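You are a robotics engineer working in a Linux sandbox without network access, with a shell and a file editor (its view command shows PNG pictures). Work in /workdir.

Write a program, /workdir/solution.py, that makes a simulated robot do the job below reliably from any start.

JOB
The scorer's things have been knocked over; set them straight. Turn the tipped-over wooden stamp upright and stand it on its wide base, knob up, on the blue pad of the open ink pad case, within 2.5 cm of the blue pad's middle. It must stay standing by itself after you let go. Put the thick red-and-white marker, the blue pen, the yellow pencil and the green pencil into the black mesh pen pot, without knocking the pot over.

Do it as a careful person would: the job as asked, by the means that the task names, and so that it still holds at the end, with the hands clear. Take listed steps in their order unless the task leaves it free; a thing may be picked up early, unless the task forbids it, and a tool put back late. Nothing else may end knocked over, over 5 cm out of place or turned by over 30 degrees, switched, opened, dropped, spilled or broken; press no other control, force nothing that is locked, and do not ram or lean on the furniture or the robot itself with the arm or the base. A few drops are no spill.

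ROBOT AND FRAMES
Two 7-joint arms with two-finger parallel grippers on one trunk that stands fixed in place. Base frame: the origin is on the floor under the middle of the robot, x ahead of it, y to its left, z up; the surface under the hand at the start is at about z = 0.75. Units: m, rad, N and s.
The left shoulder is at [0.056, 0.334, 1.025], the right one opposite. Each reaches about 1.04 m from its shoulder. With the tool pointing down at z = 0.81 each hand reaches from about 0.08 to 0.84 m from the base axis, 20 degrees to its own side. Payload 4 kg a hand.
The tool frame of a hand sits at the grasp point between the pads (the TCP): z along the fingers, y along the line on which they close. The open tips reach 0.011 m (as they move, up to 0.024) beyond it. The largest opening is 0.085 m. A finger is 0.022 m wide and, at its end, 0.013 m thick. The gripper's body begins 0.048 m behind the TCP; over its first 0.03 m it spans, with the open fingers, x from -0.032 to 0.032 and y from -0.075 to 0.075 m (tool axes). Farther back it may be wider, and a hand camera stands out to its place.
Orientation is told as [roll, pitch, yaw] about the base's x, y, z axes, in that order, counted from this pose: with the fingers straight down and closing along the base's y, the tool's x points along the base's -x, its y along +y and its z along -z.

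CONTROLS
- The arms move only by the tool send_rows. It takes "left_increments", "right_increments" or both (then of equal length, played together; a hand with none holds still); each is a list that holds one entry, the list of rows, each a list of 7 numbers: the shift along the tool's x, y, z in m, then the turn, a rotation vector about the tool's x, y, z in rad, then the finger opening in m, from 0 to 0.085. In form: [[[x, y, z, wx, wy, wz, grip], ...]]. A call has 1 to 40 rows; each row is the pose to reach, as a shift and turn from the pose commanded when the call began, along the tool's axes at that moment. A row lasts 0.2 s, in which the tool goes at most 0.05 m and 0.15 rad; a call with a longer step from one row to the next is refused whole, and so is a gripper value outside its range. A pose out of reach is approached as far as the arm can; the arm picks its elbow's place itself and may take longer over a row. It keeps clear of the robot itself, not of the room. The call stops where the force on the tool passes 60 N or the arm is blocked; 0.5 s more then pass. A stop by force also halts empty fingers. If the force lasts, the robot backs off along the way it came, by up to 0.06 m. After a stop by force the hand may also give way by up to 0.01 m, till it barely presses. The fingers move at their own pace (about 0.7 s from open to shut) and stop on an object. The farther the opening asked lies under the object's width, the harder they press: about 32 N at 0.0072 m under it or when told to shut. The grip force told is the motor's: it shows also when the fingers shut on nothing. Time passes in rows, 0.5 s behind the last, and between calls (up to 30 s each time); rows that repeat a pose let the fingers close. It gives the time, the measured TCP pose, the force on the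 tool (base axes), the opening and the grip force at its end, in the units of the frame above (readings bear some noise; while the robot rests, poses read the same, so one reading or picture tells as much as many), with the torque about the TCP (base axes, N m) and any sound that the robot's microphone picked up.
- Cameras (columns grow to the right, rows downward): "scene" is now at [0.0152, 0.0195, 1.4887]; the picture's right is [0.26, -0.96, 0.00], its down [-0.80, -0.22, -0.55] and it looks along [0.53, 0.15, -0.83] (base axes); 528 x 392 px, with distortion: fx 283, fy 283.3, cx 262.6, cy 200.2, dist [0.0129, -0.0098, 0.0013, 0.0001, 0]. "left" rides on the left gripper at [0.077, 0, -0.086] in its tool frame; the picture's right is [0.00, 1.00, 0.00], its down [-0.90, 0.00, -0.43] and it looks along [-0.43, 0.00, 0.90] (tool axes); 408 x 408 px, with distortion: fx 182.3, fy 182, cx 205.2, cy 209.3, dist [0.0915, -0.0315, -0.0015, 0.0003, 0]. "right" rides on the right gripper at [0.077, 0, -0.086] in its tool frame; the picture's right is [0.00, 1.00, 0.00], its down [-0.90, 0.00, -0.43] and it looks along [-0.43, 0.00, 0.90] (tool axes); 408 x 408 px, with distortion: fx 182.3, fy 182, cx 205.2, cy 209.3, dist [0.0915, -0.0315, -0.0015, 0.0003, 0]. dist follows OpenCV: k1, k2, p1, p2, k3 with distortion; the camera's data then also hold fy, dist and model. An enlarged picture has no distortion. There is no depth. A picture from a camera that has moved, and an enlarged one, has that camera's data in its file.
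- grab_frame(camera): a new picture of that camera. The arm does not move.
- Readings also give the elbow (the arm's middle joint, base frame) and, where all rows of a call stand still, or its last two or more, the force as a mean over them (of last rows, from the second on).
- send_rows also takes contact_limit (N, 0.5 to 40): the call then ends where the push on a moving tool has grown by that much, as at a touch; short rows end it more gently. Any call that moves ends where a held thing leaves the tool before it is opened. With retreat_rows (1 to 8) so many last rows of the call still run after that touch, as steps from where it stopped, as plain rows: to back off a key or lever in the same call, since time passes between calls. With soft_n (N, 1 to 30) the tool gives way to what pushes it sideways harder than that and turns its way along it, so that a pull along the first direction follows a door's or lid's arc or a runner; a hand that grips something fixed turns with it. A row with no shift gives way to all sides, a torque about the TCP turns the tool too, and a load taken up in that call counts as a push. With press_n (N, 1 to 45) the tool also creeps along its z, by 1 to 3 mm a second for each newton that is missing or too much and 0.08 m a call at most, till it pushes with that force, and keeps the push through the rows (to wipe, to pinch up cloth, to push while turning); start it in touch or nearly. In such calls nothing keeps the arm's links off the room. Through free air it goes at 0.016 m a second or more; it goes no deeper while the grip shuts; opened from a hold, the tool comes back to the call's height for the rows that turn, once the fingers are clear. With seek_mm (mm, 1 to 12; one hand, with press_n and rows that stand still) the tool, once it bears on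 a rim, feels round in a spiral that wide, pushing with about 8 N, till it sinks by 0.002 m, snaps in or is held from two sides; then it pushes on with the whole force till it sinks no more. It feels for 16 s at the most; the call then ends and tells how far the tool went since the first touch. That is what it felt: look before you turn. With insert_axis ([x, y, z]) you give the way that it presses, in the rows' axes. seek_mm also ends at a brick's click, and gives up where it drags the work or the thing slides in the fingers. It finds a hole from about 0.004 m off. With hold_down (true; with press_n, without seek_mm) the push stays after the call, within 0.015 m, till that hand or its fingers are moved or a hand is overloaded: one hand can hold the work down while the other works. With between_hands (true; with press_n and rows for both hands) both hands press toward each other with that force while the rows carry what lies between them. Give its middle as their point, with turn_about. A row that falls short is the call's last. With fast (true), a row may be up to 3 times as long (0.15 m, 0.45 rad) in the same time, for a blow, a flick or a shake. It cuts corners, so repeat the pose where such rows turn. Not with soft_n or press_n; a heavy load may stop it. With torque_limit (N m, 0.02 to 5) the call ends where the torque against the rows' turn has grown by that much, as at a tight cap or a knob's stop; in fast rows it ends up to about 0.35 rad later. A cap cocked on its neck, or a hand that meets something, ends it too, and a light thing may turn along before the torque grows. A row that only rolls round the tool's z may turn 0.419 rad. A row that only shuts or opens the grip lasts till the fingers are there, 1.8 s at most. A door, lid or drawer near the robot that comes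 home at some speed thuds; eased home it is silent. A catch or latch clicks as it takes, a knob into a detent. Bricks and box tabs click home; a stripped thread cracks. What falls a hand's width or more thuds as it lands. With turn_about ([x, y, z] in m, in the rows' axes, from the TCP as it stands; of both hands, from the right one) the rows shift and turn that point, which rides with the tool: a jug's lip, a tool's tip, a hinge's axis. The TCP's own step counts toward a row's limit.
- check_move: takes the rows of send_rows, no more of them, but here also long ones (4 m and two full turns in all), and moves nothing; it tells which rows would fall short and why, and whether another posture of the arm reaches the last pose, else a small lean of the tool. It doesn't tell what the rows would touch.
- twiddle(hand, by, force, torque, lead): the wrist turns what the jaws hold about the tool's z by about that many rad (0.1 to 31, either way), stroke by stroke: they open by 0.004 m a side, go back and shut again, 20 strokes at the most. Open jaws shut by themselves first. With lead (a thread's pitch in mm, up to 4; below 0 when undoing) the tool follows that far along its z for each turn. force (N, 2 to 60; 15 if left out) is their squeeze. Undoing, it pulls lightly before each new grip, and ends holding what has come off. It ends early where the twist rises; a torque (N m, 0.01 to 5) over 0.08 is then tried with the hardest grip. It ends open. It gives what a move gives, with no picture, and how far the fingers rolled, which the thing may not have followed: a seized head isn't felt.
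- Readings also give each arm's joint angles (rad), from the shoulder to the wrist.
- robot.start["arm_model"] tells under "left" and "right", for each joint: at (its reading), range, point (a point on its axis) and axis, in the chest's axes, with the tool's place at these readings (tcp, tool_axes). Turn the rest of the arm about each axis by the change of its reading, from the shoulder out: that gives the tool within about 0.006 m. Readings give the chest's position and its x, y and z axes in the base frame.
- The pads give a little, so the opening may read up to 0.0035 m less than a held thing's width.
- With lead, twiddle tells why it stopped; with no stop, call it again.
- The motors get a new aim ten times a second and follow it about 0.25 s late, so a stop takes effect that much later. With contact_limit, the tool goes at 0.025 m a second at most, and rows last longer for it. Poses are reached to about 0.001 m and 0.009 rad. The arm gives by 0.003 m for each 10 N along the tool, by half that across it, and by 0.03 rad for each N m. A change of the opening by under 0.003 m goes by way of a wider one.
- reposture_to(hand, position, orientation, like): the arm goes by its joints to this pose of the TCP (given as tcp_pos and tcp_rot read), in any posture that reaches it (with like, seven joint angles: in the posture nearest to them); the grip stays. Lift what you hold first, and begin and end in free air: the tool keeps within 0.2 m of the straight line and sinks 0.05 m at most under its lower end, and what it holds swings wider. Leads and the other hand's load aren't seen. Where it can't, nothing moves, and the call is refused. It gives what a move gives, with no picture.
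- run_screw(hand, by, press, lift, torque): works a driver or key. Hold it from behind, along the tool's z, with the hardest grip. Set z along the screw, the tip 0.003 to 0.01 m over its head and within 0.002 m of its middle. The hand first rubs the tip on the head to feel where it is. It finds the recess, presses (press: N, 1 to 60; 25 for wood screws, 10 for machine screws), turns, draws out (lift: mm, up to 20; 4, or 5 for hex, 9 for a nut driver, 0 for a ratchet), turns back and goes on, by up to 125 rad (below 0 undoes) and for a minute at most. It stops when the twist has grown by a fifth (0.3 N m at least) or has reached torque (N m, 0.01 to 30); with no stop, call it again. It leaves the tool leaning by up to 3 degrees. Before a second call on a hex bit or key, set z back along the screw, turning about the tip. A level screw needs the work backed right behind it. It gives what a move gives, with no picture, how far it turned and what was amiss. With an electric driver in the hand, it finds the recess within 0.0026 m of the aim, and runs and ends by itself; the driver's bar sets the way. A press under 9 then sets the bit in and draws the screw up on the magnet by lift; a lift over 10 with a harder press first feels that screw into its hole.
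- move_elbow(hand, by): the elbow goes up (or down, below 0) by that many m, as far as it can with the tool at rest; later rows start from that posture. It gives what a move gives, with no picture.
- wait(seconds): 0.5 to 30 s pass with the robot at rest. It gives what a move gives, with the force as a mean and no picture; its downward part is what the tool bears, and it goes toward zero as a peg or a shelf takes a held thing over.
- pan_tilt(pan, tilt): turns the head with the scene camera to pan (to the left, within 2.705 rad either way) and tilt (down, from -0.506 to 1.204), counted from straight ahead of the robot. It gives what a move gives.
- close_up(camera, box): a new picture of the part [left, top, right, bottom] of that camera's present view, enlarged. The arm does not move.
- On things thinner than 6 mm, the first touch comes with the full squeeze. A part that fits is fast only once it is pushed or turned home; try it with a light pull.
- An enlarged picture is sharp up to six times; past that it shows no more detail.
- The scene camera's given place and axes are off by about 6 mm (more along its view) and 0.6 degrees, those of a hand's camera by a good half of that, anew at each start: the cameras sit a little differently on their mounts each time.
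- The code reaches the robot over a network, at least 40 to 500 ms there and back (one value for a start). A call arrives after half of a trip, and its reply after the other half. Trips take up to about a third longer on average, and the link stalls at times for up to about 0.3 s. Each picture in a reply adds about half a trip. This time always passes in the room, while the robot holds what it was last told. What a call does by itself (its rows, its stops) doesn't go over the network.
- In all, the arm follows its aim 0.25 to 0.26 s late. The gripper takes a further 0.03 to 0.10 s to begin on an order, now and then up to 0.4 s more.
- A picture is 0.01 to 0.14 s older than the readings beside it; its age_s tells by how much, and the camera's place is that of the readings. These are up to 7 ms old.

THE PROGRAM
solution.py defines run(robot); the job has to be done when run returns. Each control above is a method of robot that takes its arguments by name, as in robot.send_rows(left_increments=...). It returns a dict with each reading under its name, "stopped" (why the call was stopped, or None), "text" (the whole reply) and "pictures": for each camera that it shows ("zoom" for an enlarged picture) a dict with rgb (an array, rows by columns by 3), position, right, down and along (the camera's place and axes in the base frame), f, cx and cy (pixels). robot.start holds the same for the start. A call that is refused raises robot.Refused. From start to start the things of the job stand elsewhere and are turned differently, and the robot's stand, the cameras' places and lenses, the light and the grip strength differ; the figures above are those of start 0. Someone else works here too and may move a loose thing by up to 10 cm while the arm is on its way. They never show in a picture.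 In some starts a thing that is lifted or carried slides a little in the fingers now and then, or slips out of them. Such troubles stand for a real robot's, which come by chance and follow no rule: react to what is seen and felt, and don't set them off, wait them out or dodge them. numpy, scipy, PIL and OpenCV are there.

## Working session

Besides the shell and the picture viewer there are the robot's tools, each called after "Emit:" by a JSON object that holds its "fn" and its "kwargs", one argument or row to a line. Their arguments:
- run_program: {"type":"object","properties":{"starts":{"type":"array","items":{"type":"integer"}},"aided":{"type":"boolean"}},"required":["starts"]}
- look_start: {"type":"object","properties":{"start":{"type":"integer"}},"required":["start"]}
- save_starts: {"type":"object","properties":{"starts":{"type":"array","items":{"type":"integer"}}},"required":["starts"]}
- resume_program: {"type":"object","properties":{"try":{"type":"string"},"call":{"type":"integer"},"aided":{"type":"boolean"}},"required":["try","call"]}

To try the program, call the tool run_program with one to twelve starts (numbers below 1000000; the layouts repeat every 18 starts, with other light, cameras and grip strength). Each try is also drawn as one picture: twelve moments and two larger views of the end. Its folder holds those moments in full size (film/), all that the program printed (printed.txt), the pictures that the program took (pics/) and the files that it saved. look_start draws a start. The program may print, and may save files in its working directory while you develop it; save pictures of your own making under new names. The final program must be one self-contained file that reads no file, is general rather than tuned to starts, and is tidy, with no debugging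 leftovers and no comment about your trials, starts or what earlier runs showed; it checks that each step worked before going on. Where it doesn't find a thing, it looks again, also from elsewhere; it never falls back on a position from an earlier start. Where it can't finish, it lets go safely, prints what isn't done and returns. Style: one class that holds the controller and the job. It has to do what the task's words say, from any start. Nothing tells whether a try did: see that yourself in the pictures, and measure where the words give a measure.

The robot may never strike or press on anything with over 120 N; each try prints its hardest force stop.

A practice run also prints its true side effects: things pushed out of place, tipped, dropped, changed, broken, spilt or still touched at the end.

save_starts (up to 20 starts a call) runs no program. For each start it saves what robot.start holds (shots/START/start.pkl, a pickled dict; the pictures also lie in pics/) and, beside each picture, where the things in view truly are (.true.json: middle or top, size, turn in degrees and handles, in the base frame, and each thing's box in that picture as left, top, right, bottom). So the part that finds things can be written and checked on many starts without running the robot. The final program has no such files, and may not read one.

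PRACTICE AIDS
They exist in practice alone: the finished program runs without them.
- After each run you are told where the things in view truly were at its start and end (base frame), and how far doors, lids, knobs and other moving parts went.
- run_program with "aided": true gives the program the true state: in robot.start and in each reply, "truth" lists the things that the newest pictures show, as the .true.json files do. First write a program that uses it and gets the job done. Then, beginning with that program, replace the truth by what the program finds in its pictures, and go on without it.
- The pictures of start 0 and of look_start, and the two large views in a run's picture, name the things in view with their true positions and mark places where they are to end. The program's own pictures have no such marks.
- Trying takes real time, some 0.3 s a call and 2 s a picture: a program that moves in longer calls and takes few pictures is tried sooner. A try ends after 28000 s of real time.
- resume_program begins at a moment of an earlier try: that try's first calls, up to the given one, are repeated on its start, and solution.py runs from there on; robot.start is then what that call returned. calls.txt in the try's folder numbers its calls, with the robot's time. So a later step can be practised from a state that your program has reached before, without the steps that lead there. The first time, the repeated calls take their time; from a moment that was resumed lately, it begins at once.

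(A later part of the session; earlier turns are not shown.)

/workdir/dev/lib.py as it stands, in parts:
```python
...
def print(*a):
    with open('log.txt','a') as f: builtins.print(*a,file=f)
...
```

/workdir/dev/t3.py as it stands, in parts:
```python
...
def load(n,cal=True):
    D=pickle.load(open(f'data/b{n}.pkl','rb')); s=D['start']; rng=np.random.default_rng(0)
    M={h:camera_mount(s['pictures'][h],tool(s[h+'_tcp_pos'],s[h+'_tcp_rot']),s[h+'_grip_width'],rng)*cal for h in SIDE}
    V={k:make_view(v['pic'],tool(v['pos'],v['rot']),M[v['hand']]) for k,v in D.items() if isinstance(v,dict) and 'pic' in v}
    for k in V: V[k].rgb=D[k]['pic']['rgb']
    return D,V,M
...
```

```bash
cd /workdir && cat dev/part2.py
```

```text
from part1 import *
def front_edge(views):
    """Where the dark desk begins, seen against the lighter floor."""
    xs = np.arange(0.28, 0.52, 0.002)
    points = grid(xs, np.arange(-0.5, 0.7, 0.01), [DESK]).reshape(len(xs), -1, 3)
    step = 0
    for view in views:
        near, seen = sample(view, points - 0.004 * AHEAD, COLOURS.index("bright"))
        far, also_seen = sample(view, points + 0.004 * AHEAD, COLOURS.index("bright"))
        step = step + dot(near - far, seen & also_seen)
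    return xs[np.argmax(step)]


def resting_poses(name):
    """The ways in which a thing can rest on the desk, at the origin."""
    ways, rest = heading(np.arange(48) * np.pi / 24), (DESK + SHAPES[name].rest) * UP
    if name == POT:
        return [frame(rest, UP, ways[:1])]
    if name == PAD:
        return [frame(rest, UP, ways)]
    lying = frame(rest, ways, np.cross(ways, UP))
    if name == STAMP:
        return [lying, frame((DESK + 0.008) * UP, UP, ways[:24:2]),
                frame((DESK + 0.03) * UP, ways - 0.24 * UP, UP)]
    return [lying]


def ground(points, pad):
    """The height of the desk, or of the ink pad's case or lid, under the points."""
    if pad is None:
        return DESK
    x, y, _ = np.moveaxis(placed(np.linalg.inv(pad), points), -1, 0)
    long, short = CASE_HALF
    over = (np.abs(x) < long - 0.003) & (np.abs(y - short) < 2 * short - 0.003)
    return DESK + over * np.where(y < short, CASE_HEIGHT - 0.001, 0.006)


def refine(name, pose, views, pad, rng):
    """The best fitting pose near the given one in which the thing is at rest, and its score."""
    body = SHAPES[name].body[::5]
    flat = name in (POT, PAD)
    side = unit(np.cross(pose[:3, 2], UP)) if abs(pose[2, 2]) < 0.9 else np.zeros(3)
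    ways = np.array([[*pose[:3, 0 if flat else 2] * [1, 1, 0] * 0.004, 0, 0, 0],
                     [*AHEAD * 0.003, 0, 0, 0], [*LEFT * 0.003, 0, 0, 0],
                     [0, 0, 0, *UP * 0.06], [0, 0, 0, *side * 0.04]])

    def settled(amounts):
        poses = nudged(pose, amounts @ ways)
        if flat:
            return poses
        points = placed(poses, body)
        return shifted(poses, np.max(ground(points, pad) - points[..., 2], axis=1)[:, None] * UP)

    def score(amounts):
        poses = settled(amounts)
        return match(name, poses, views) - 20 * placed(poses, body.mean(axis=0)[None])[:, 0, 2]

    best = settled(maximise(score, np.ones(len(ways)), rng)[0][None])
    return best[0], match(name, best, views)[0]


def search(name, views, area, pad, rng):
    """The best match for a thing in pictures from one place, and its score.

    area is (x from, x to, y from, y to); pad is the ink pad's pose, if known.
    """
    shape = SHAPES[name]
    spots = grid(np.arange(*area[:2], 0.003), np.arange(*area[2:], 0.003), [0.0])
    starts = []
    for poses in resting_poses(name):
        keys = placed(poses, shape.key[None])[:, 0]
        seeds = [sample(view, spots + keys[0, 2] * UP, COLOURS.index(shape.colour or "bright"))
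                 for view in views]
        if shape.colour:
            seeds = spots[np.any([seen & (tint > 0.5) for tint, seen in seeds], axis=0)]
            seeds = rng.permutation(seeds)[:300]
        else:
            seeds = spots[np.any([seen & (tint < 0.9) for tint, seen in seeds], axis=0)]
        if not len(seeds):
            continue
        tries = shifted(poses, seeds[:, None] - keys * [1, 1, 0]).reshape(-1, 4, 4)
        scores = np.concatenate([match(name, tries[i:i + 500], views)
                                 for i in range(0, len(tries), 500)])
        for _ in range(3):
            best = tries[np.argmax(scores)]
            starts.append((scores.max(), best))
            scores[np.abs((tries - best)[:, :3] * [0.02, 0.02, 0.02, 1]).max(axis=(1, 2)) < 0.012] = -1
    starts.sort(key=lambda start: -start[0])
    return max((refine(name, pose, views, pad, rng) for _, pose in starts[:4]),
               key=lambda fit: fit[1], default=(None, 0.0))


def search_in_pot(name, views, pot, rng):
    """The best match for a pen that leans in the pot, and its score."""
    half, radius, _ = PENS[name]
    room = POT_RADIUS - 0.002 - radius

    def leaning(values):
        foot_angle, foot_share, rim_angle, rim_share, lift, end = values.T
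        foot = heading(foot_angle) * room * np.clip(foot_share, 0, 1)[:, None]
        foot[:, 2] = 0.004 + np.clip(lift, 0, 0.05)
        rim = heading(rim_angle) * room * np.clip(rim_share, 0, 1)[:, None] + POT_HEIGHT * UP
        axis = unit(rim - foot)
        return frame(pot[:3, 3] + foot + half * axis, axis * end[:, None], AHEAD)

    angles = np.arange(40) * np.pi / 20
    tries = grid(angles[::2], [0.3, 0.7, 1], angles, [1], [0], [-1, 1])
    fits = []
    for start in tries[np.argsort(-match(name, leaning(tries), views))[:3]]:
        step, score = maximise(lambda d, start=start: match(name, leaning(start + d), views),
                               np.array([0.25, 0.2, 0.1, 0.15, 0.005, 0]), rng)
        fits.append((leaning((start + step)[None])[0], score))
    return max(fits, key=lambda fit: fit[1])


def refine_held(name, held, tool, view, rng):
    """The pose in the tool of a thing that may have slid or turned in the fingers."""
    def moved(steps):
        return nudged(np.eye(4), steps) @ held

    spread = np.array([0.003, 0.001, 0.002, 0.03, 0.08, 0.03])
    step, _ = maximise(lambda d: match(name, tool @ moved(d), [view])
                       - 0.004 * np.sum((d / spread) ** 2, axis=1), spread, rng)
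    return moved(step) if match(name, (tool @ moved(step))[None], [view])[0] > 0.35 else held


# ---------------------------------------------------------------- room to move

CELLS = grid(*(corner + CELL * np.arange(count) for corner, count in zip(MAP_CORNER, MAP_SIZE)),
             [DESK]).reshape(*MAP_SIZE, 3)


def cells_under(points):
    index = np.rint((points[..., :2] - MAP_CORNER) / CELL).astype(int)
    return np.clip(index[..., 0], 0, MAP_SIZE[0] - 1), np.clip(index[..., 1], 0, MAP_SIZE[1] - 1)


def disc(radius):
    return cv2.getStructuringElement(cv2.MORPH_ELLIPSE, (2 * round(radius / CELL) + 1,) * 2)


def clutter_in(view, poses):
    """The cells where the view shows something other than the job's things, and all that it shows."""
    bright = COLOURS.index("bright")
    busy = (view.maps[..., :bright].max(axis=2) > 0.3).astype(np.uint8)
    border = busy - cv2.erode(busy, np.ones((3, 3)))
    sharp = cv2.erode(view.maps[..., bright], np.ones((7, 7))) < 0.3
    count, blobs = cv2.connectedComponents(busy)
    sharpness = np.bincount(blobs.ravel(), (border * (sharp - 0.25)).ravel(), count)
    busy[sharpness[blobs] < 0] = 0  # the sheen on the desk fades out softly
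    for name, pose in poses.items():
        spots = pixels(view, placed(pose, SHAPES[name].body))
        if name != POT and np.abs(spots).max() < 2000:
            hull = cv2.convexHull(spots.astype(np.int32))
            cv2.fillConvexPoly(busy, hull, 0)
            cv2.polylines(busy, [hull], True, 0, 7)
    taken, seen = sample(SimpleNamespace(**{**vars(view), "maps": busy[..., None]}),
                         CELLS + 0.6 * CLUTTER_HEIGHT * UP, 0)
    taken = cv2.morphologyEx(taken * seen, cv2.MORPH_OPEN, disc(0.004))
    return cv2.morphologyEx(taken, cv2.MORPH_CLOSE, disc(0.012)) > 0, seen


def reach_of_tips(opening):
    """How far the finger tips stand beyond the TCP; they advance as they shut."""
    return np.sqrt(0.0575 ** 2 - (0.037 - (WIDE_OPEN - opening) / 2) ** 2) - 0.033


def hand_points(opening, pitch):
    """Points on the fingers, the gripper, the wrist and the camera, in the tool frame."""
    tip, gap = reach_of_tips(opening), opening / 2
    finger = [box([-0.011, gap, tip - 0.04], [0.011, gap + 0.011, tip], pitch / 2),
              box([-0.013, gap, tip - 0.05], [0.013, gap + 0.022, tip - 0.03], pitch),
              box([-0.014, gap, tip - 0.07], [0.014, gap + 0.032, tip - 0.045], pitch),
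              box([-0.02, 0, -0.1], [0.02, 0.064 + gap / 4, -0.052], pitch)]
    body = [box([-0.035, -0.04, -0.14], [0.035, 0.04, -0.055], pitch * 1.5),
            box([-0.045, -0.045, -0.35], [0.045, 0.045, -0.14], pitch * 2.5),
            box([0.04, -0.022, -0.11], [0.098, 0.022, -0.068], pitch),
            box([0.03, -0.047, -0.17], [0.085, 0.047, -0.135], pitch * 1.5)]
    return np.vstack(finger + [points * [1, -1, 1] for points in finger] + body)


def depth_in(heights, points):
    """How far the deepest of the points lies under the map of heights."""
    return np.max(heights[cells_under(points)] - points[..., 2], axis=-1)


def crowding(room, poses, points):
    """The cost of having the points, carried by each pose, in or near other things."""
    points = placed(poses, points)
    tight, near, wide = (depth_in(heights, points) for heights in room)
    return (10 * ramp(tight, 0, 0.002) + 10 * ramp(tight, 0, 0.05)
            + 1.5 * ramp(near, -0.002, 0.01) + 0.4 * ramp(wide, -0.002, 0.02))


def strain(hand, paths, roll=None):
    """The cost of bringing the arm, elbow up, near its limits along each path of the tool.

    roll is the wrist's roll at the start of the path, if the arm is there already.
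    """
    x, y, z, position = np.moveaxis(paths[..., :3, :], -1, 0)
    line = position - WRIST * z - SHOULDER * [1, SIDE[hand], 1]
    span, line = np.linalg.norm(line, axis=-1), unit(line)
    above = unit(UP - line * line[..., 2:])
    cosine = np.clip((FOREARM ** 2 + span ** 2 - UPPER_ARM ** 2) / (2 * FOREARM * span), -1, 1)
    forearm = line * cosine[..., None] - above * np.sqrt(1 - cosine ** 2)[..., None]
    across = np.cross(above, line)
    bend = np.arccos(np.clip(dot(forearm, z), -1, 1))
    wring = np.arctan2(dot(z, across), dot(z, np.cross(across, forearm)))
    rolls = np.unwrap(np.arctan2(dot(forearm, y), dot(forearm, x)))
    if roll is not None:
        rolls += 2 * np.pi * np.round((roll - rolls[..., :1]) / (2 * np.pi))
    excess = [(span - 0.66) / 0.03, (0.38 - span) / 0.05, (bend - 1.75) / 0.12, (0.6 - bend) / 0.2,
              (np.abs(wring) - 1.9) / 0.4, (np.abs(rolls) - 2.6) / 0.25]
    return np.sum(np.maximum(excess, 0) ** 2, axis=0).max(axis=-1)


def grasp_options(name, pose, direct):
    """Tool poses in which to take a thing, the opening for each and a cost.

    The tool leans toward the end that is to be on top, and its camera faces the other end.
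    With direct false, the grasps are those that serve to move the thing on the desk.
    """
    axis = pose[:3, 2]
    standing = axis[2] > 0.8
    overs = heading(np.arange(16) * np.pi / 8) if standing else [unit(UP - axis * axis[2])]
    # Top end, lean in degrees, place on the axis, depth of the tips, width, cost.
    if name in PENS:
        half, radius, _ = PENS[name]
        leans = (20, 30, 36, 42) if direct else (0, 20, 35)
        places = half - np.array([0.025, 0.036, 0.048, 0.06] if direct else [0.02, 0.04, 0.06])
        holds = [(end, lean, end * place, (radius - 0.001 - 0.011 * np.sin(np.radians(lean)))
                  / np.cos(np.radians(lean)), 2 * radius,
                  abs(lean - 36 * direct) / 30 + 15 * abs(half - place - 0.036))
                 for end in (1, -1) for lean in leans for place in places]
    else:
        leans = (60, 75, 90) if standing else (30, 38, 46)
        holds = [(1, lean, KNOB, 0.008, 0.033, abs(lean - leans[1]) / 40) for lean in leans]
        if not direct and not standing:
            holds += [(end, lean * end, 0.01, depth, 2 * BLOCK_HALF[0], 0.5 - 40 * depth)
                      for end in (1, -1) for lean in (0, 12) for depth in (-0.008, 0.002)]
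    options = []
    for over in overs:
        for end, lean, place, depth, width, cost in holds:
            cos, sin = np.cos(np.radians(lean)), np.sin(np.radians(lean))
            along = -cos * over - sin * end * axis
            origin = pose[:3, 3] + place * axis + (depth - reach_of_tips(width)) * along
            grasp = frame(origin, along, sin * over - cos * end * axis)
            options += [(grasp, min(width + gap, WIDE_OPEN), cost + extra)
                        for gap, extra in ((0.022, 0), (0.012, 0.6))]
    return options
```

```bash
cd /workdir && cat dev/part3.py
```

```text
from part2 import *


# ---------------------------------------------------------------- the job

class DeskTidier:
    """Controls the robot and does the job."""

    def __init__(self, robot):
        self.robot = robot
        self.reply = robot.start
        self.rng = np.random.default_rng(0)
        self.aim = {hand: self.measured(hand) for hand in SIDE}
        self.opening = {hand: WIDE_OPEN for hand in SIDE}
        self.mount = {hand: camera_mount(robot.start["pictures"][hand], self.aim[hand],
                                         self.width(hand), self.rng) for hand in SIDE}
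        self.poses = {}  # where each thing was last seen
        self.potted = set()
        self.front = None  # x of the desk's front edge
        self.clutter = np.zeros(MAP_SIZE, bool)
        self.station = 0

    # ------------------------------------------------------------ moving

    def measured(self, hand):
        pose = shifted(np.eye(4), self.reply[f"{hand}_tcp_pos"])
        pose[:3, :3] = Rotation.from_euler("xyz", self.reply[f"{hand}_tcp_rot"]).as_matrix() @ TOOL_DOWN
        return pose

    def width(self, hand):
        return self.reply[f"{hand}_grip_width"]

    def rows(self, hand, poses):
        steps = np.linalg.inv(self.aim[hand]) @ poses
        rows = np.c_[steps[:, :3, 3], rotation_between(np.eye(4), steps),
                     np.full(len(steps), self.opening[hand])]
        return {f"{hand}_increments": [rows.tolist()]}

    def reachable(self, hand, knots):
        try:
            return "every row is in reach" in self.robot.check_move(**self.rows(hand, knots))["text"]
        except self.robot.Refused:
            return False

    def follow(self, hand, knots, pace, **limits):
        """Moves the tool through the knots. Tells whether it got to the last one."""
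        poses = subdivide(np.array([self.aim[hand], *knots]), pace)
        for part in np.array_split(poses, (len(poses) + 39) // 40):
            self.reply = self.robot.send_rows(**self.rows(hand, part), **limits)
            self.aim[hand], now = part[-1], self.measured(hand)
            if (self.reply["stopped"] or np.linalg.norm((now - part[-1])[:3, 3]) > 0.012
                    or np.linalg.norm(rotation_between(now, part[-1])) > 0.06):
                self.aim[hand] = now
                return False
        return True

    def shift(self, hand, by, pace=LOADED, **limits):
        return self.follow(hand, [shifted(self.aim[hand], by)], pace, **limits)

    def set_fingers(self, hand, opening):
        self.opening[hand] = opening
        self.reply = self.robot.send_rows(**self.rows(hand, self.aim[hand][None]))

    def reposture(self, hand, pose):
        """Goes to a pose high over the desk, in the posture with the elbow up."""
        angles = Rotation.from_matrix(pose[:3, :3] @ TOOL_DOWN).as_euler("xyz")
        try:
            self.reply = self.robot.reposture_to(hand=hand, position=pose[:3, 3].tolist(),
                                                 orientation=angles.tolist(), like=ELBOW_UP)
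        except self.robot.Refused:
            return False
        self.aim[hand] = self.measured(hand)
        return not self.reply["stopped"]

    def room(self, without=None):
        """Maps of the heights on the desk, widened by a tight, a near and a wide margin."""
        heights = np.where(self.clutter, DESK + CLUTTER_HEIGHT, DESK - 0.004).astype(np.float32)
        for name, pose in self.poses.items():
            if name != without:
                points = placed(pose, SHAPES[name].body)
                np.maximum.at(heights, cells_under(points), points[:, 2])
        heights[CELLS[..., 0] > self.front + FREE_DEPTH] = DESK + 0.6
        return [cv2.dilate(heights, disc(margin)) for margin in (0.004, 0.012, 0.028)]

    def route(self, hand, start, end, room, load=None):
        """The best way from start to end, as knots, and its cost.

        load holds the points of a carried thing in the tool frame. It is kept low and away
        from the desk's edge, so that it comes to no harm if it is lost.
        """
        loaded = load is not None
        body = np.vstack([hand_points(0.05, 0.035), load[::4]]) if loaded else hand_points(0.085, 0.035)
        middle = load.mean(axis=0) if loaded else np.zeros(3)
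        times = np.linspace(0, 1, 24 if loaded else 10)
        laps, delay, bow = grid([-1, 0, 1], [0, 0.4, 0.7] if loaded else [0],
                                [-0.12, -0.06, 0, 0.06, 0.12] if loaded else [-0.1, 0]).T[..., None]
        paths = np.tile(np.eye(4), (len(laps), len(times), 1, 1))
        paths[..., :3, :3] = blend(start, end, ramp(times, delay, 1), laps)
        first, last = placed(start, middle[None]), placed(end, middle[None])
        centres = first + times[:, None] * (last - first) + (bow * np.sin(np.pi * times) ** 0.7)[..., None] * AHEAD
        paths[..., :3, 3] = centres - paths[..., :3, :3] @ middle
        level = paths[..., 2, 3]
        lowest = level + depth_in(room[2], placed(paths, body)) + (0.02 if loaded else 0.05)
        lowest = ndimage.maximum_filter1d(lowest, 3, mode="nearest")
        lowest[:, [0, -1]] = np.maximum(lowest, level)[:, [0, -1]]
        slopes = lowest[:, None] - 0.025 * np.abs(np.subtract.outer(*[np.arange(len(times))] * 2))
        paths[..., 2, 3] = slopes.max(axis=2) if loaded else np.maximum(lowest, level)

        at_start = np.allclose(start, self.aim[hand], atol=0.003)
        roll = -SIDE[hand] * self.reply[f"{hand}_joint angles"][6] if at_start else None
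        turns = rotation_between(paths[:, :-1].reshape(-1, 4, 4), paths[:, 1:].reshape(-1, 4, 4))
        turns = np.linalg.norm(turns, axis=1).reshape(len(paths), -1)
        steps = np.linalg.norm(np.diff(paths[..., :3, 3], axis=1), axis=2)
        seconds = 0.2 * np.maximum(steps / LOADED[0], turns / LOADED[1])
        risk = 0.05 + 10 * ramp(turns, 0.5, 1.5)
        if loaded:
            x, _, z = np.moveaxis(placed(paths[:, 1:], middle[None])[:, :, 0], -1, 0)
            risk = risk + (z - DESK) * (0.6 + 2 * ramp(x - self.front, 0.16, 0.02))
        costs = strain(hand, paths, roll) + dot(seconds, risk)
        return paths[np.argmin(costs)], costs.min()

    def travel(self, hand, pose):
        """Takes the empty hand to a pose high over the desk."""
        if np.allclose(pose, self.aim[hand], atol=0.003):
            return True
        self.opening[hand] = WIDE_OPEN
        knots, _ = self.route(hand, self.aim[hand], pose, self.room())
        if self.follow(hand, [*knots, pose], FREE):
            return True
        self.shift(hand, max(DESK + 0.33 - self.aim[hand][2, 3], 0) * UP)
        return self.reposture(hand, pose)

    @staticmethod
    def looking(hand, eye, way):
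        """The tool pose that puts the camera at the eye, the fingers pointing that way."""
        pose = frame(np.array(eye), np.array(way), AHEAD)
        return shifted(pose, -pose[:3, :3] @ CAMERA)

    def park(self, hand):
        return self.travel(hand, self.looking(hand, [0.42, 0.62 * SIDE[hand], 1.2], [0.3, 0, -1]))

    # ------------------------------------------------------------ looking

    def look(self, hand, part=None):
        if part is None:
            picture = self.robot.grab_frame(camera=hand)["pictures"][hand]
        else:
            picture = self.robot.close_up(camera=hand, box=part)["pictures"]["zoom"]
        return make_view(picture, self.aim[hand], self.mount[hand])

    def spot(self, name, groups, area):
        """Looks for a thing in groups of views, first where it was. Tells whether it is there."""
        pad, fits = self.poses.get(PAD), []
        if name in self.poses and name != STAMP:
            fits = [refine(name, self.poses[name], views, pad, self.rng) for views in groups]
        if all(score < LEAST_MATCH[name] + 0.15 for _, score in fits):
            fits += [search(name, views, area, pad, self.rng) for views in groups]
        pose, score = max(fits, key=lambda fit: fit[1])
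        if score >= LEAST_MATCH[name]:
            self.poses[name] = pose
        return score >= LEAST_MATCH[name]

    def survey(self):
        """Looks over the whole desk with both hands, each time from the next station."""
        x, *ys = STATIONS[self.station % len(STATIONS)]
        self.station += 1
        stands = {hand: self.looking(hand, [x, y, 1.22], [0.3 + 2 * (0.47 - x), 0, -1])
                  for hand, y in zip(SIDE, ys)}
        for hand in sorted(SIDE, key=lambda h: SIDE[h] * (self.aim[h] - stands[h])[1, 3]):
            (self.reposture if self.front is None else self.travel)(hand, stands[hand])
        groups = [[self.look(hand, [left, 0, left + 240, 240]) for left in (0, 168)] for hand in SIDE]
        views = groups[0] + groups[1]
        if self.front is None:
            self.front = front_edge(views)
        area = (self.front - 0.01, self.front + FREE_DEPTH, -0.9, 1.0)
        for name in (PAD, POT, STAMP, *PENS):
            if name not in self.potted:
                self.spot(name, groups, area)
        taken, seen = np.swapaxes([clutter_in(view, self.poses) for view in views], 0, 1)
        self.note_clutter(taken.any(axis=0), seen.any(axis=0))

    def note_clutter(self, taken, seen):
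        on_desk = seen & (CELLS[..., 0] > self.front + 0.025)
        self.clutter[on_desk] = taken[on_desk]

    def area_round(self, name):
        x, y, _ = placed(self.poses[name], SHAPES[name].body).mean(axis=0)
        return max(x - 0.16, self.front - 0.01), x + 0.16, y - 0.16, y + 0.16

    def inspect(self, name):
        """Looks at a thing's last known place from close above. Gives the view if it is there."""
        if name not in self.poses:
            return None
        target = placed(self.poses[name], SHAPES[name].body).mean(axis=0) * [1, 1, 0] + DESK * UP
        hand = "left" if target[1] > 0 else "right"
        shoulder = SHOULDER * [1, SIDE[hand], 0]
        out = (target - shoulder) * [1, 1, 0] - 0.02 * AHEAD
        eye = shoulder + out * min(1, 0.6 / np.linalg.norm(out)) + (DESK + 0.34) * UP
        self.park(OTHER[hand])
        self.travel(hand, self.looking(hand, eye, target - eye))
        view = self.look(hand, [104, 20, 304, 220])
        return view if self.spot(name, [[view]], self.area_round(name)) else None

    def find(self, name):
        """A close view of the thing; where it is missing, the desk is searched again."""
        for _ in range(len(STATIONS)):
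            view = self.inspect(name)
            if view:
                return view
            self.poses.pop(name, None)
            self.survey()
        return self.inspect(name)

    def check_pot(self, names):
        """Finds the pot and sees which of these pens are in it."""
        view = self.find(POT)
        for name in names if view else ():
            pose, score = search_in_pot(name, [view], self.poses[POT], self.rng)
            _, beside = search(name, [view], self.area_round(POT), self.poses.get(PAD), self.rng)
            if score > 0.3 and not (beside > LEAST_MATCH[name] and beside > score):
                self.potted.add(name)
                self.poses[name] = pose
            else:
                self.potted.discard(name)

    def check_pad(self):
        """Finds the ink pad and the stamp, if that is near it."""
        view = self.find(PAD)
        if view and not self.spot(STAMP, [[view]], self.area_round(PAD)) and self.done(STAMP):
            del self.poses[STAMP]

    def done(self, name):
        if name in PENS:
            return name in self.potted
        return (STAMP in self.poses and PAD in self.poses and self.poses[STAMP][2, 2] > 0.95
                and np.linalg.norm((self.poses[STAMP] - self.poses[PAD])[:2, 3]) < 0.018)

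    # ------------------------------------------------------------ planning

    def places_in_pot(self, name, held):
        """Poses in which to let go of a pen, each with the way up to its entry, and a cost."""
        half, radius, _ = PENS[name]
        pot, count = self.poses[POT][:3, 3], 4000
        mouth, foot = (heading(self.rng.uniform(0, 2 * np.pi, count))
                       * self.rng.uniform(0, POT_RADIUS - radius - 0.008, (count, 1))
                       for _ in range(2))
        drop = self.rng.uniform(0.012, 0.04, count)
        foot[:, 2], mouth[:, 2] = drop, POT_HEIGHT
        axis = unit(mouth - foot)
        gaps = POT_RADIUS - 0.003 - radius - np.maximum(np.hypot(*mouth.T[:2]), np.hypot(*foot.T[:2]))
        costs = 3 * ramp(gaps, 0.018, 0) ** 2 + 20 * drop + 2 * ramp(axis[:, 2], 0.96, 0.9)
        top = DESK + POT_HEIGHT
        for other in self.potted - {name}:
            length, thickness, _ = PENS[other]
            line = placed(self.poses[other], np.linspace(-length, length, 40)[:, None] * UP)
            offsets = line - (pot + foot)[:, None]
            offsets -= np.maximum(dot(offsets, axis[:, None]), 0)[..., None] * axis[:, None]
            gaps = np.linalg.norm(offsets, axis=2).min(axis=1) - radius - thickness
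            costs += 3 * ramp(gaps, 0.012, 0) ** 2 + 3 * ramp(gaps, 0, -0.01)
            top = max(top, line[:, 2].max())
        best = np.repeat(np.argsort(costs)[:40], 12)
        end = -np.sign(held[:3, 2] @ held[:3, 3])
        poses = frame((pot + foot + half * axis)[best], end * axis[best],
                      heading(self.rng.uniform(0, 2 * np.pi, len(best))))
        rise = axis * ((top + 0.02 - DESK - drop) / axis[:, 2])[:, None]
        return poses, rise[best], costs[best]

    def places_on_pad(self):
        """Poses for the stamp in the middle of the blue, its block roughly along the pad."""
        pad, (skew, flip) = self.poses[PAD], grid(np.linspace(-0.6, 0.6, 13), [0, np.pi]).T
        poses = frame(pad[:3, 3], UP, heading(skew + flip) @ pad[:3, :3].T)
        return poses, np.tile(0.04 * UP, (len(poses), 1)), 3 * skew ** 2

    def places_on_desk(self, name, lying, room):
        """Free places for a thing that lay like this, from which it is easy to take again."""
        count = 500
        spots = self.rng.uniform([self.front + 0.1, -0.45, 0], [self.front + 0.24, 0.6, 0], (count, 3))
        poses = nudged(lying, np.c_[spots - lying[:3, 3], self.rng.uniform(-np.pi, np.pi, (count, 1)) * UP])
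        body = SHAPES[name].body[::3]
        poses = shifted(poses, (DESK - placed(poses, body)[..., 2].min(axis=1))[:, None] * UP)
        grasp, opening, _ = min(grasp_options(name, lying, True), key=lambda option: option[2])
        again = poses @ np.linalg.inv(lying) @ grasp
        goal = self.poses.get(PAD if name == STAMP else POT, lying)
        costs = (crowding(room, poses, body) + 2 * ramp(depth_in(room[2], placed(poses, body)), 0, 0.01)
                 + crowding(room, again, hand_points(opening, 0.02))
                 + np.minimum(*(strain(hand, again[:, None]) for hand in SIDE))
                 + 2 * np.linalg.norm((poses - goal)[:, :2, 3], axis=1))
        return poses, np.tile(0.04 * UP, (count, 1)), costs

    def deliveries(self, name, hand, start, held, direct, room):
        """Ways to take a held thing from the start to its goal, or else to a place on the desk."""
        if not direct:
            places, rises, costs = self.places_on_desk(name, self.poses[name], room)
        elif name == STAMP:
            places, rises, costs = self.places_on_pad()
        else:
            places, rises, costs = self.places_in_pot(name, held)
        tools = places @ np.linalg.inv(held)
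        costs = costs + crowding(room, tools, hand_points(self.release_width(name), 0.012))
        guess = (costs + strain(hand, np.stack([shifted(tools, rises), tools], axis=1))
                 + 0.1 * np.linalg.norm(rotation_between(start, tools), axis=1))
        if not direct:
            guess += 2 * np.linalg.norm((tools - start)[:, :3, 3], axis=1)
        ways = []
        for _ in range(4):
            best = np.argmin(guess)
            carry, cost = self.route(hand, start, shifted(tools[best], rises[best]), room,
                                     placed(held, SHAPES[name].body))
            ways.append(SimpleNamespace(
                name=name, hand=hand, held=held, direct=direct, carry=carry, place=places[best],
                rise=rises[best], release=tools[best],
                cost=cost + costs[best] + strain(hand, tools[best][None])))
            guess[np.linalg.norm(rotation_between(tools[best], tools), axis=1) < 0.35] += 100
        return ways

    @staticmethod
    def release_width(name):
        return 2 * PENS[name][1] + 0.022 if name in PENS else 0.06

    def options(self, name, direct):
        """Ways to take a thing and deliver it, with their costs."""
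        pose, room = self.poses[name], self.room(without=name)
        grasps = grasp_options(name, pose, direct)
        tools = np.array([grasp for grasp, _, _ in grasps])
        costs = np.array([cost + crowding(room, grasp, hand_points(opening, 0.01))
                          for grasp, opening, cost in grasps])
        plans = []
        for hand in SIDE:
            guess = costs + strain(hand, np.stack([shifted(tools, 0.08 * UP), tools], axis=1))
            for _ in range(5):
                best = np.argmin(guess)
                if guess[best] > 40:
                    break
                grasp, opening, _ = grasps[best]
                for plan in self.deliveries(name, hand, grasp, np.linalg.inv(grasp) @ pose, direct, room):
                    plan.grasp, plan.opening = grasp, opening
                    plan.cost += guess[best] + (0 if direct else 5)
                    plans.append(plan)
                alike = np.linalg.norm(rotation_between(grasp, tools), axis=1) < 0.3
                guess[alike & (np.linalg.norm((tools - grasp)[:, :3, 3], axis=1) < 0.006)] += 100
                guess[alike] += 0.3
        return plans

    def plan(self, name):
        """The cheapest way for which the arm has the reach. The other hand is parked for it."""
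        plans = self.options(name, True)
        if all(plan.cost > 7 for plan in plans):
            plans += self.options(name, False)
        for plan in sorted(plans, key=lambda plan: plan.cost)[:12]:
            hand = plan.hand
            self.park(OTHER[hand])
            hover = shifted(plan.grasp, 0.07 * UP)
            plan.approach = [*self.route(hand, self.aim[hand], hover, self.room())[0], hover]
            if self.reachable(hand, np.array([*plan.approach, plan.grasp, *plan.carry, plan.release])):
                return plan
        return None

    # ------------------------------------------------------------ handling

    def holding(self, hand):
        return self.width(hand) > 0.003

    def pick(self, plan):
        """Takes the thing, if it is still between the fingers when they are down."""
        name, hand = plan.name, plan.hand
        self.opening[hand] = plan.opening
        if not self.follow(hand, plan.approach, FREE):
            return False
        spare = reach_of_tips(plan.opening - 0.022) - reach_of_tips(plan.opening)
        if not self.follow(hand, [shifted(plan.grasp, -0.004 * UP)], CAREFUL, contact_limit=3):
            if self.aim[hand][2, 3] > plan.grasp[2, 3] + 0.006:
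                return False
            self.shift(hand, (0.001 + spare) * UP, CAREFUL)
        pose, score = refine(name, self.poses[name], [self.look(hand)], self.poses.get(PAD), self.rng)
        pinch = placed(np.linalg.inv(plan.held), 0.015 * UP[None])
        offset = placed(np.linalg.inv(self.measured(hand)) @ pose, pinch)[0] - 0.015 * UP
        if score < 0.6 * LEAST_MATCH[name] or np.abs(offset).max() > 0.009:
            return False
        self.set_fingers(hand, 0.0)
        plan.held = shifted(plan.held, offset * [1, 0, 1])
        return self.holding(hand) and self.shift(hand, 0.015 * UP, CAREFUL) and self.holding(hand)

    def line_up(self, plan):
        """Looks at the goal and at the held thing, and tells whether the plan still fits."""
        name, hand = plan.name, plan.hand
        goal = PAD if name == STAMP else POT
        view, before = self.look(hand), self.poses[goal]
        plan.held = refine_held(name, plan.held, self.measured(hand), view, self.rng)
        if not self.spot(goal, [[view]], self.area_round(goal)):
            return False
        moved = (self.poses[goal] - before)[:3, 3]
        for other in self.potted if goal == POT else ():
            self.poses[other] = shifted(self.poses[other], moved)
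        plan.place = shifted(plan.place, moved)
        turned = goal == PAD and abs(self.poses[goal][:3, 0] @ before[:3, 0]) < 0.98
        return np.linalg.norm(moved) < 0.015 and not turned

    def lower(self, plan):
        """Brings the thing down into its place, looking on the way. Tells whether it is there."""
        hand = plan.hand
        to_mouth = 0.3 if plan.name == STAMP else (
            (DESK + POT_HEIGHT - placed(plan.place, SHAPES[plan.name].body)[:, 2].min()) / plan.rise[2])
        for share, next_share in ((1, to_mouth), (to_mouth, 0)):
            if plan.direct and not self.line_up(plan):
                return False
            tool = plan.place @ np.linalg.inv(plan.held)
            sets_down = next_share == 0 and (plan.name == STAMP or not plan.direct)
            end = shifted(tool, -0.008 * UP if sets_down else next_share * plan.rise)
            if not self.follow(hand, [shifted(tool, share * plan.rise), end], CAREFUL, contact_limit=2.5):
                return self.holding(hand) and self.aim[hand][2, 3] < tool[2, 3] + 0.008
        return self.holding(hand)

    def deliver(self, plan):
        """Carries the held thing to its place. Failing that, it is put down on the desk."""
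        name, hand = plan.name, plan.hand
        for attempt in range(6):
            arrived = self.follow(hand, [*plan.carry, shifted(plan.release, plan.rise)], LOADED)
            if arrived and self.holding(hand) and self.lower(plan):
                return True
            if not self.holding(hand):
                return False
            if arrived:
                self.follow(hand, [shifted(plan.release, plan.rise)], LOADED)
            ways = self.deliveries(name, hand, self.aim[hand], plan.held, plan.direct and attempt < 3,
                                   self.room(without=name))
            plan = next((way for way in sorted(ways, key=lambda way: way.cost)
                         if self.reachable(hand, np.array([*way.carry, way.release]))), plan)
        self.shift(hand, (DESK - self.aim[hand][2, 3]) * UP, CAREFUL, contact_limit=2.5)
        return False

    def let_go(self, hand, opening):
        """Opens the fingers and draws them back from between whatever stands there."""
        self.set_fingers(hand, opening)
        self.shift(hand, 0.02 * UP - 0.04 * self.aim[hand][:3, 2])

    def put_away(self, name):
        """One try at bringing a thing to its goal, or to where it is easier to take."""
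        view = self.find(name)
        if not view or self.done(name):
            return
        self.note_clutter(*clutter_in(view, self.poses))
        plan = self.plan(name)
        if plan is None:
            self.survey()
            return
        hand = plan.hand
        if not self.pick(plan):
            self.set_fingers(hand, plan.opening)
            self.shift(hand, 0.07 * UP)
            return
        delivered = self.deliver(plan)
        self.poses[name] = self.aim[hand] @ plan.held
        self.let_go(hand, max(plan.opening, self.release_width(name)))
        if not delivered:
            self.survey()
        if name == STAMP:
            self.check_pad()
        else:
            self.check_pot(self.potted | {name})

    def work(self):
        self.survey()
        tries = dict.fromkeys((STAMP, *PENS), TRIES)
        for _ in range(3):
            for name in tries:
                goal = PAD if name == STAMP else POT
                while tries[name] and not self.done(name):
                    tries[name] -= 1
                    if goal in self.poses or self.find(goal):
                        self.put_away(name)
            self.check_pad()
            if all(self.done(name) or not tries[name] for name in tries):
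                break
        for hand in SIDE:
            self.park(hand)
        missing = [name for name in tries if not self.done(name)]
        print("Not done: " + ", ".join(missing) if missing else "All is in its place.")


def run(robot):
    DeskTidier(robot).work()
```

```bash
cd /workdir && cat solution.py && cat dev/t8.py && cat dev/t3.py dev/t5.py dev/build.py dev/mont.py && python3 -c "
import pickle
c=pickle.load(open('runs/011_start9/checks.pkl','rb'))
print(len(c)); print(c[0].keys())
import collections
print(collections.Counter(x['txt'][:40] for x in c).most_common(10))
for x in c[:30]:
    print(x['k'],x['hand'],x['ok'],round(x['cost'],1),x['txt'][:300].replace('\n',' '))
"
```

```text
import sys; sys.path.insert(0,'/workdir/dev')
import sol,pickle,time
from sol import *
def feats(hand,paths):
    x,y,z,position=np.moveaxis(paths[...,:3,:],-1,0)
    line=position-WRIST*z-SHOULDER*[1,SIDE[hand],1]; span,line=np.linalg.norm(line,axis=-1),unit(line)
    return span
def run(robot):
    t=DeskTidier(robot); t.front=0.425; rng=np.random.default_rng(5); out=[]
    t.reposture('left',t.looking('left',[0.47,0.42,1.22],[0.3,0,-1])); t.reposture('right',t.looking('right',[0.42,-0.62,1.2],[0.3,0,-1]))
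    true_strain=sol.strain; WEIGHT=1
    sol.strain=lambda h,p,roll=None: true_strain(h,p,roll)*WEIGHT
    for hand in ('left','right'):
        t.park(OTHER[hand])
        for k in range(25):
            c=np.array([rng.uniform(0.47,0.7),rng.uniform(0.1,0.7) if hand=='left' else rng.uniform(-0.43,0.15),0.755]); a=rng.uniform(0,6.28)
            t.poses={POT:frame(np.array([rng.uniform(0.45,0.7),rng.uniform(-0.36,-0.07),0.75]),UP,AHEAD),'blue pen':frame(c,heading(a),UP)}
            sh=SHOULDER*[1,SIDE[hand],0]; o=(c-sh)*[1,1,0]-0.02*AHEAD; eye=sh+o*min(1,0.6/np.linalg.norm(o))+1.09*UP
            ok=t.travel(hand,t.looking(hand,eye,c-eye))
            P=[]
            for WEIGHT in (1,0.05):
                Q=sorted([p for p in t.options('blue pen',True) if p.hand==hand],key=lambda p:p.cost); P+=Q[:1]+[Q[i] for i in rng.permutation(len(Q))[:4]]
            WEIGHT=1
            for p in P:
                hover=shifted(p.grasp,0.07*UP); ap=[*t.route(hand,t.aim[hand],hover,t.room())[0],hover]
                K=np.array([*ap,p.grasp,*p.carry,p.release])
                try: txt=robot.check_move(**t.rows(hand,K))['text']
                except robot.Refused as e: txt='REFUSED '+str(e)
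                out.append(dict(hand=hand,K=K,txt=txt,q=t.reply[hand+'_joint angles'],elbow=t.reply[hand+'_elbow'],k=k,ok=ok,cost=p.cost))
    pickle.dump(out,open('checks.pkl','wb'))
import sys,time; sys.path.insert(0,'dev')
import t5,sol
from sol import *
from mont import mont
def mock(n):
    D,V,M=t5.load(n); t=DeskTidier(SimpleNamespace(start=D['start'])); t.poses=t5.all_true(D,V)
    views=[v for k,v in V.items() if k[:2]=='s0']; t.front=front_edge(views)
    taken,seen=np.swapaxes([clutter_in(v,t.poses) for v in views],0,1); t.note_clutter(taken.any(axis=0),seen.any(axis=0))
    return t
def desc(p):
    g=p.grasp; r=p.release; f=lambda T:f"{np.degrees(np.arccos(-T[2,2])):.0f}@{np.degrees(np.arctan2(T[1,2],T[0,2])):.0f}"
    return f"{p.hand[0]} {p.cost:.1f} {'' if p.direct else 'RELOC'} {f(g)}->{f(r)}"
def one(n):
    t=mock(n); h=t.room()[0]; out=f'{n}: '
    for name in (STAMP,*PENS):
        t0=time.time(); P=t.options(name,True)
        if all(p.cost>7 for p in P): P+=t.options(name,False)
        P.sort(key=lambda p:p.cost); out+=f"| {name[:3]} {desc(P[0]) if P else None} {time.time()-t0:.0f}s "
        if name==STAMP: t.poses[STAMP]=t.poses[PAD].copy()
        else: del t.poses[name]
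    return out,np.dstack([(np.clip((h[::-1,::-1][20:160,40:420]-0.74)/0.12,0,1)*255).astype(np.uint8)]*3)
if __name__=='__main__':
    from multiprocessing import Pool
    R=Pool(2).map(one,t5.ALL)
    for r in R: print(r[0])
    mont([r[1] for r in R],'dev/m.png',3,(384,144))
import sys,pickle,glob; sys.path.insert(0,'dev')
from part1 import *
from mont import mont
def tool(pos,rot): 
    T=np.eye(4); T[:3,:3]=Rotation.from_euler('xyz',rot).as_matrix()@TOOL_DOWN; T[:3,3]=pos; return T
def load(n,cal=True):
    D=pickle.load(open(f'data/b{n}.pkl','rb')); s=D['start']; rng=np.random.default_rng(0)
    M={h:camera_mount(s['pictures'][h],tool(s[h+'_tcp_pos'],s[h+'_tcp_rot']),s[h+'_grip_width'],rng)*cal for h in SIDE}
    V={k:make_view(v['pic'],tool(v['pos'],v['rot']),M[v['hand']]) for k,v in D.items() if isinstance(v,dict) and 'pic' in v}
    for k in V: V[k].rgb=D[k]['pic']['rgb']
    return D,V,M
ALL=sorted(int(f[6:-4]) for f in glob.glob('data/b*.pkl'))
if __name__=='__main__':
    out=[]
    for n,k in ((113,'s0right0'),(118,'s0left1'),(124,'s0left0')):
        D,V,M=load(n); v=V[k]; m=v.maps; print(M)
        col=np.clip(m[...,:5]@np.array([[255,0,0],[200,120,60],[255,255,0],[0,255,0],[0,0,255]])+m[...,5:6]*200,0,255).astype(np.uint8)
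        out+=[v.rgb,col,np.dstack([m[...,7],m[...,7],m[...,6]]).__mul__(255).astype(np.uint8)]
    mont(out,'dev/m.png',3,(408,408))
import sys,time; sys.path.insert(0,'dev')
from t4 import *
def true_pose(name,t):
    y=np.radians(t['yaw']); c=np.array(t.get('centre',t.get('top')))
    if name==POT: return frame(c-0.049*UP,UP,AHEAD)
    if name==PAD: return frame(c,UP,heading(y))
    if name==STAMP:
        a=np.radians(t['tilt']); u=heading(y-np.pi/2)*np.sin(a)+UP*np.cos(a); return frame(c-0.039*u,u,heading(y))
    return frame(c,heading(y),UP)
def all_true(D,V):
    T=truths(D['truth']); P={n:true_pose(n,T[n]) for n in T if n!='pencils'}
    a,b=[true_pose('p',t) for t in T['pencils'][:2]]; vs=[v for k,v in V.items() if k[0]=='s']
    def sc(n,p): return match(n,shifted(p,grid([-.003,0,.003],[-.003,0,.003],[0])),vs).max()
    if sc('yellow pencil',a)+sc('green pencil',b)<sc('yellow pencil',b)+sc('green pencil',a): a,b=b,a
    P['yellow pencil'],P['green pencil']=a,b
    c=[t for t in D['truth'] if t['name']=='ink pad' and 'centre' in t]
    if c and (c[0]['centre']-P[PAD][:3,3])@P[PAD][:3,1]<0: P[PAD][:3,:2]*=-1
    return P
def one(n):
    D,V,M=load(n,0); _,_,M=load(n,1); P=all_true(D,V); out=[]
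    for h in SIDE:
        ks=[k for k in V if k[0]=='s' and h in k]
        def score(X):
            S=np.zeros(len(X))
            for k in ks:
                v=V[k]; R=tool(D[k]['pos'],D[k]['rot'])[:3,:3]
                for name,p in P.items():
                    if name==POT or not sample(v,p[None,:3,3],0)[1][0]: continue
                    Q=turn(-X[:,3:]@R.T); q=np.tile(p,(len(X),1,1)); q[:,:3,:3]=Q@p[:3,:3]
                    q[:,:3,3]=v.eye+np.einsum('nij,nj->ni',Q,p[:3,3]-v.eye-X[:,:3]@R.T)
                    S+=match(name,q,[v])
            return S-0.01*np.sum((X[:,3:]/0.006)**2,1)
        x,s=maximise(score,np.array([.004]*3+[.006]*3),np.random.default_rng(1),25,200)
        out.append(np.r_[x,M[h]]*1000)
    return out
if __name__=='__main__':
    from multiprocessing import Pool
    np.set_printoptions(precision=1,suppress=True,linewidth=200)
    A=np.array(Pool(2).map(one,ALL)).reshape(-1,9); print(A[:12])
    print('sd',A.std(0),'mean',A.mean(0)); print('resid',(A[:,:3]-A[:,6:]).std(0),(A[:,:3]-A[:,6:]).mean(0))
    for i in range(3): print(np.corrcoef(A[:,i],A[:,6+i])[0,1].round(2),np.polyfit(A[:,6+i],A[:,i],1))
parts=[open(f'/workdir/dev/part{i}.py').read() for i in (1,2,3)]
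s=parts[0].rstrip('\n')+'\n\n\n'+parts[1].replace('from part1 import *\n','').strip('\n')+'\n\n\n'+parts[2].replace('from part2 import *\n','').strip('\n')+'\n'
open('/workdir/dev/sol.py','w').write(s)
import sys
from PIL import Image, ImageDraw
def mont(files,out,cols=3,cell=(528,408),label=True):
    rows=(len(files)+cols-1)//cols
    M=Image.new('RGB',(cols*cell[0],rows*cell[1]))
    for i,f in enumerate(files):
        im=Image.open(f).convert('RGB') if isinstance(f,str) else Image.fromarray(f)
        s=min(cell[0]/im.width,cell[1]/im.height)
        if abs(s-1)>0.01: im=im.resize((int(im.width*s),int(im.height*s)),Image.LANCZOS)
        if label and isinstance(f,str): ImageDraw.Draw(im).text((2,2),f[-32:],fill=(0,255,0))
        M.paste(im,((i%cols)*cell[0],(i//cols)*cell[1]))
    M.save(out)
if __name__=='__main__':
    a=sys.argv[1:]
    cols=int(a[0]); w,h=map(int,a[1].split('x'))
    mont(a[2:],'/workdir/dev/m.png',cols,(w,h))
500
dict_keys(['hand', 'K', 'txt', 'q', 'elbow', 'k', 'ok', 'cost'])
[('every row is in reach', 428), ('left hand would fall short: row 35 (row ', 14), ('left hand would fall short: row 9, 10, 1', 10), ('right hand would fall short: row 9, 10, ', 8), ('left hand would fall short: row 36 (row ', 7), ('left hand would fall short: row 34 (row ', 6), ('right hand would fall short: row 10, 11,', 6), ('left hand would fall short: row 35, 36, ', 4), ('left hand would fall short: row 36, 37 (', 2), ('left hand would fall short: row 33 (row ', 2)]
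0 left True 4.2 every row is in reach
0 left True 7.5 left hand would fall short: row 35, 36, 37 (row 35: joint 4 at its end (1 is at the shoulder); short by 0.042 m and 4.73 rad; another posture of the arm reaches the last pose)
0 left True 12.6 every row is in reach
0 left True 19.1 every row is in reach
0 left True 4.4 every row is in reach
0 left True 1.5 every row is in reach
0 left True 17.0 every row is in reach
0 left True 2.5 every row is in reach
0 left True 1.5 every row is in reach
0 left True 1.5 every row is in reach
1 left True 0.8 every row is in reach
1 left True 0.9 every row is in reach
1 left True 1.7 every row is in reach
1 left True 1.3 every row is in reach
1 left True 1.6 every row is in reach
1 left True 0.8 every row is in reach
1 left True 0.9 every row is in reach
1 left True 0.8 every row is in reach
1 left True 2.0 every row is in reach
1 left True 1.3 every row is in reach
2 left True 0.9 every row is in reach
2 left True 1.8 every row is in reach
2 left True 2.3 left hand would fall short: row 35, 36, 37 (row 35: joint 4 at its end (1 is at the shoulder); short by 0.033 m and 4.59 rad; another posture of the arm reaches the last pose)
2 left True 1.7 every row is in reach
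2 left True 1.6 every row is in reach
2 left True 0.9 every row is in reach
2 left True 1.2 left hand would fall short: row 35 (row 35: joint 4 at its end (1 is at the shoulder); short by 0.029 m and 4.852 rad; another posture of the arm reaches the last pose)
2 left True 1.8 left hand would fall short: row 34 (row 34: joint 4 at its end (1 is at the shoulder); short by 0.032 m and 5.044 rad; another posture of the arm reaches the last pose)
2 left True 0.9 every row is in reach
2 left True 1.7 every row is in reach
```

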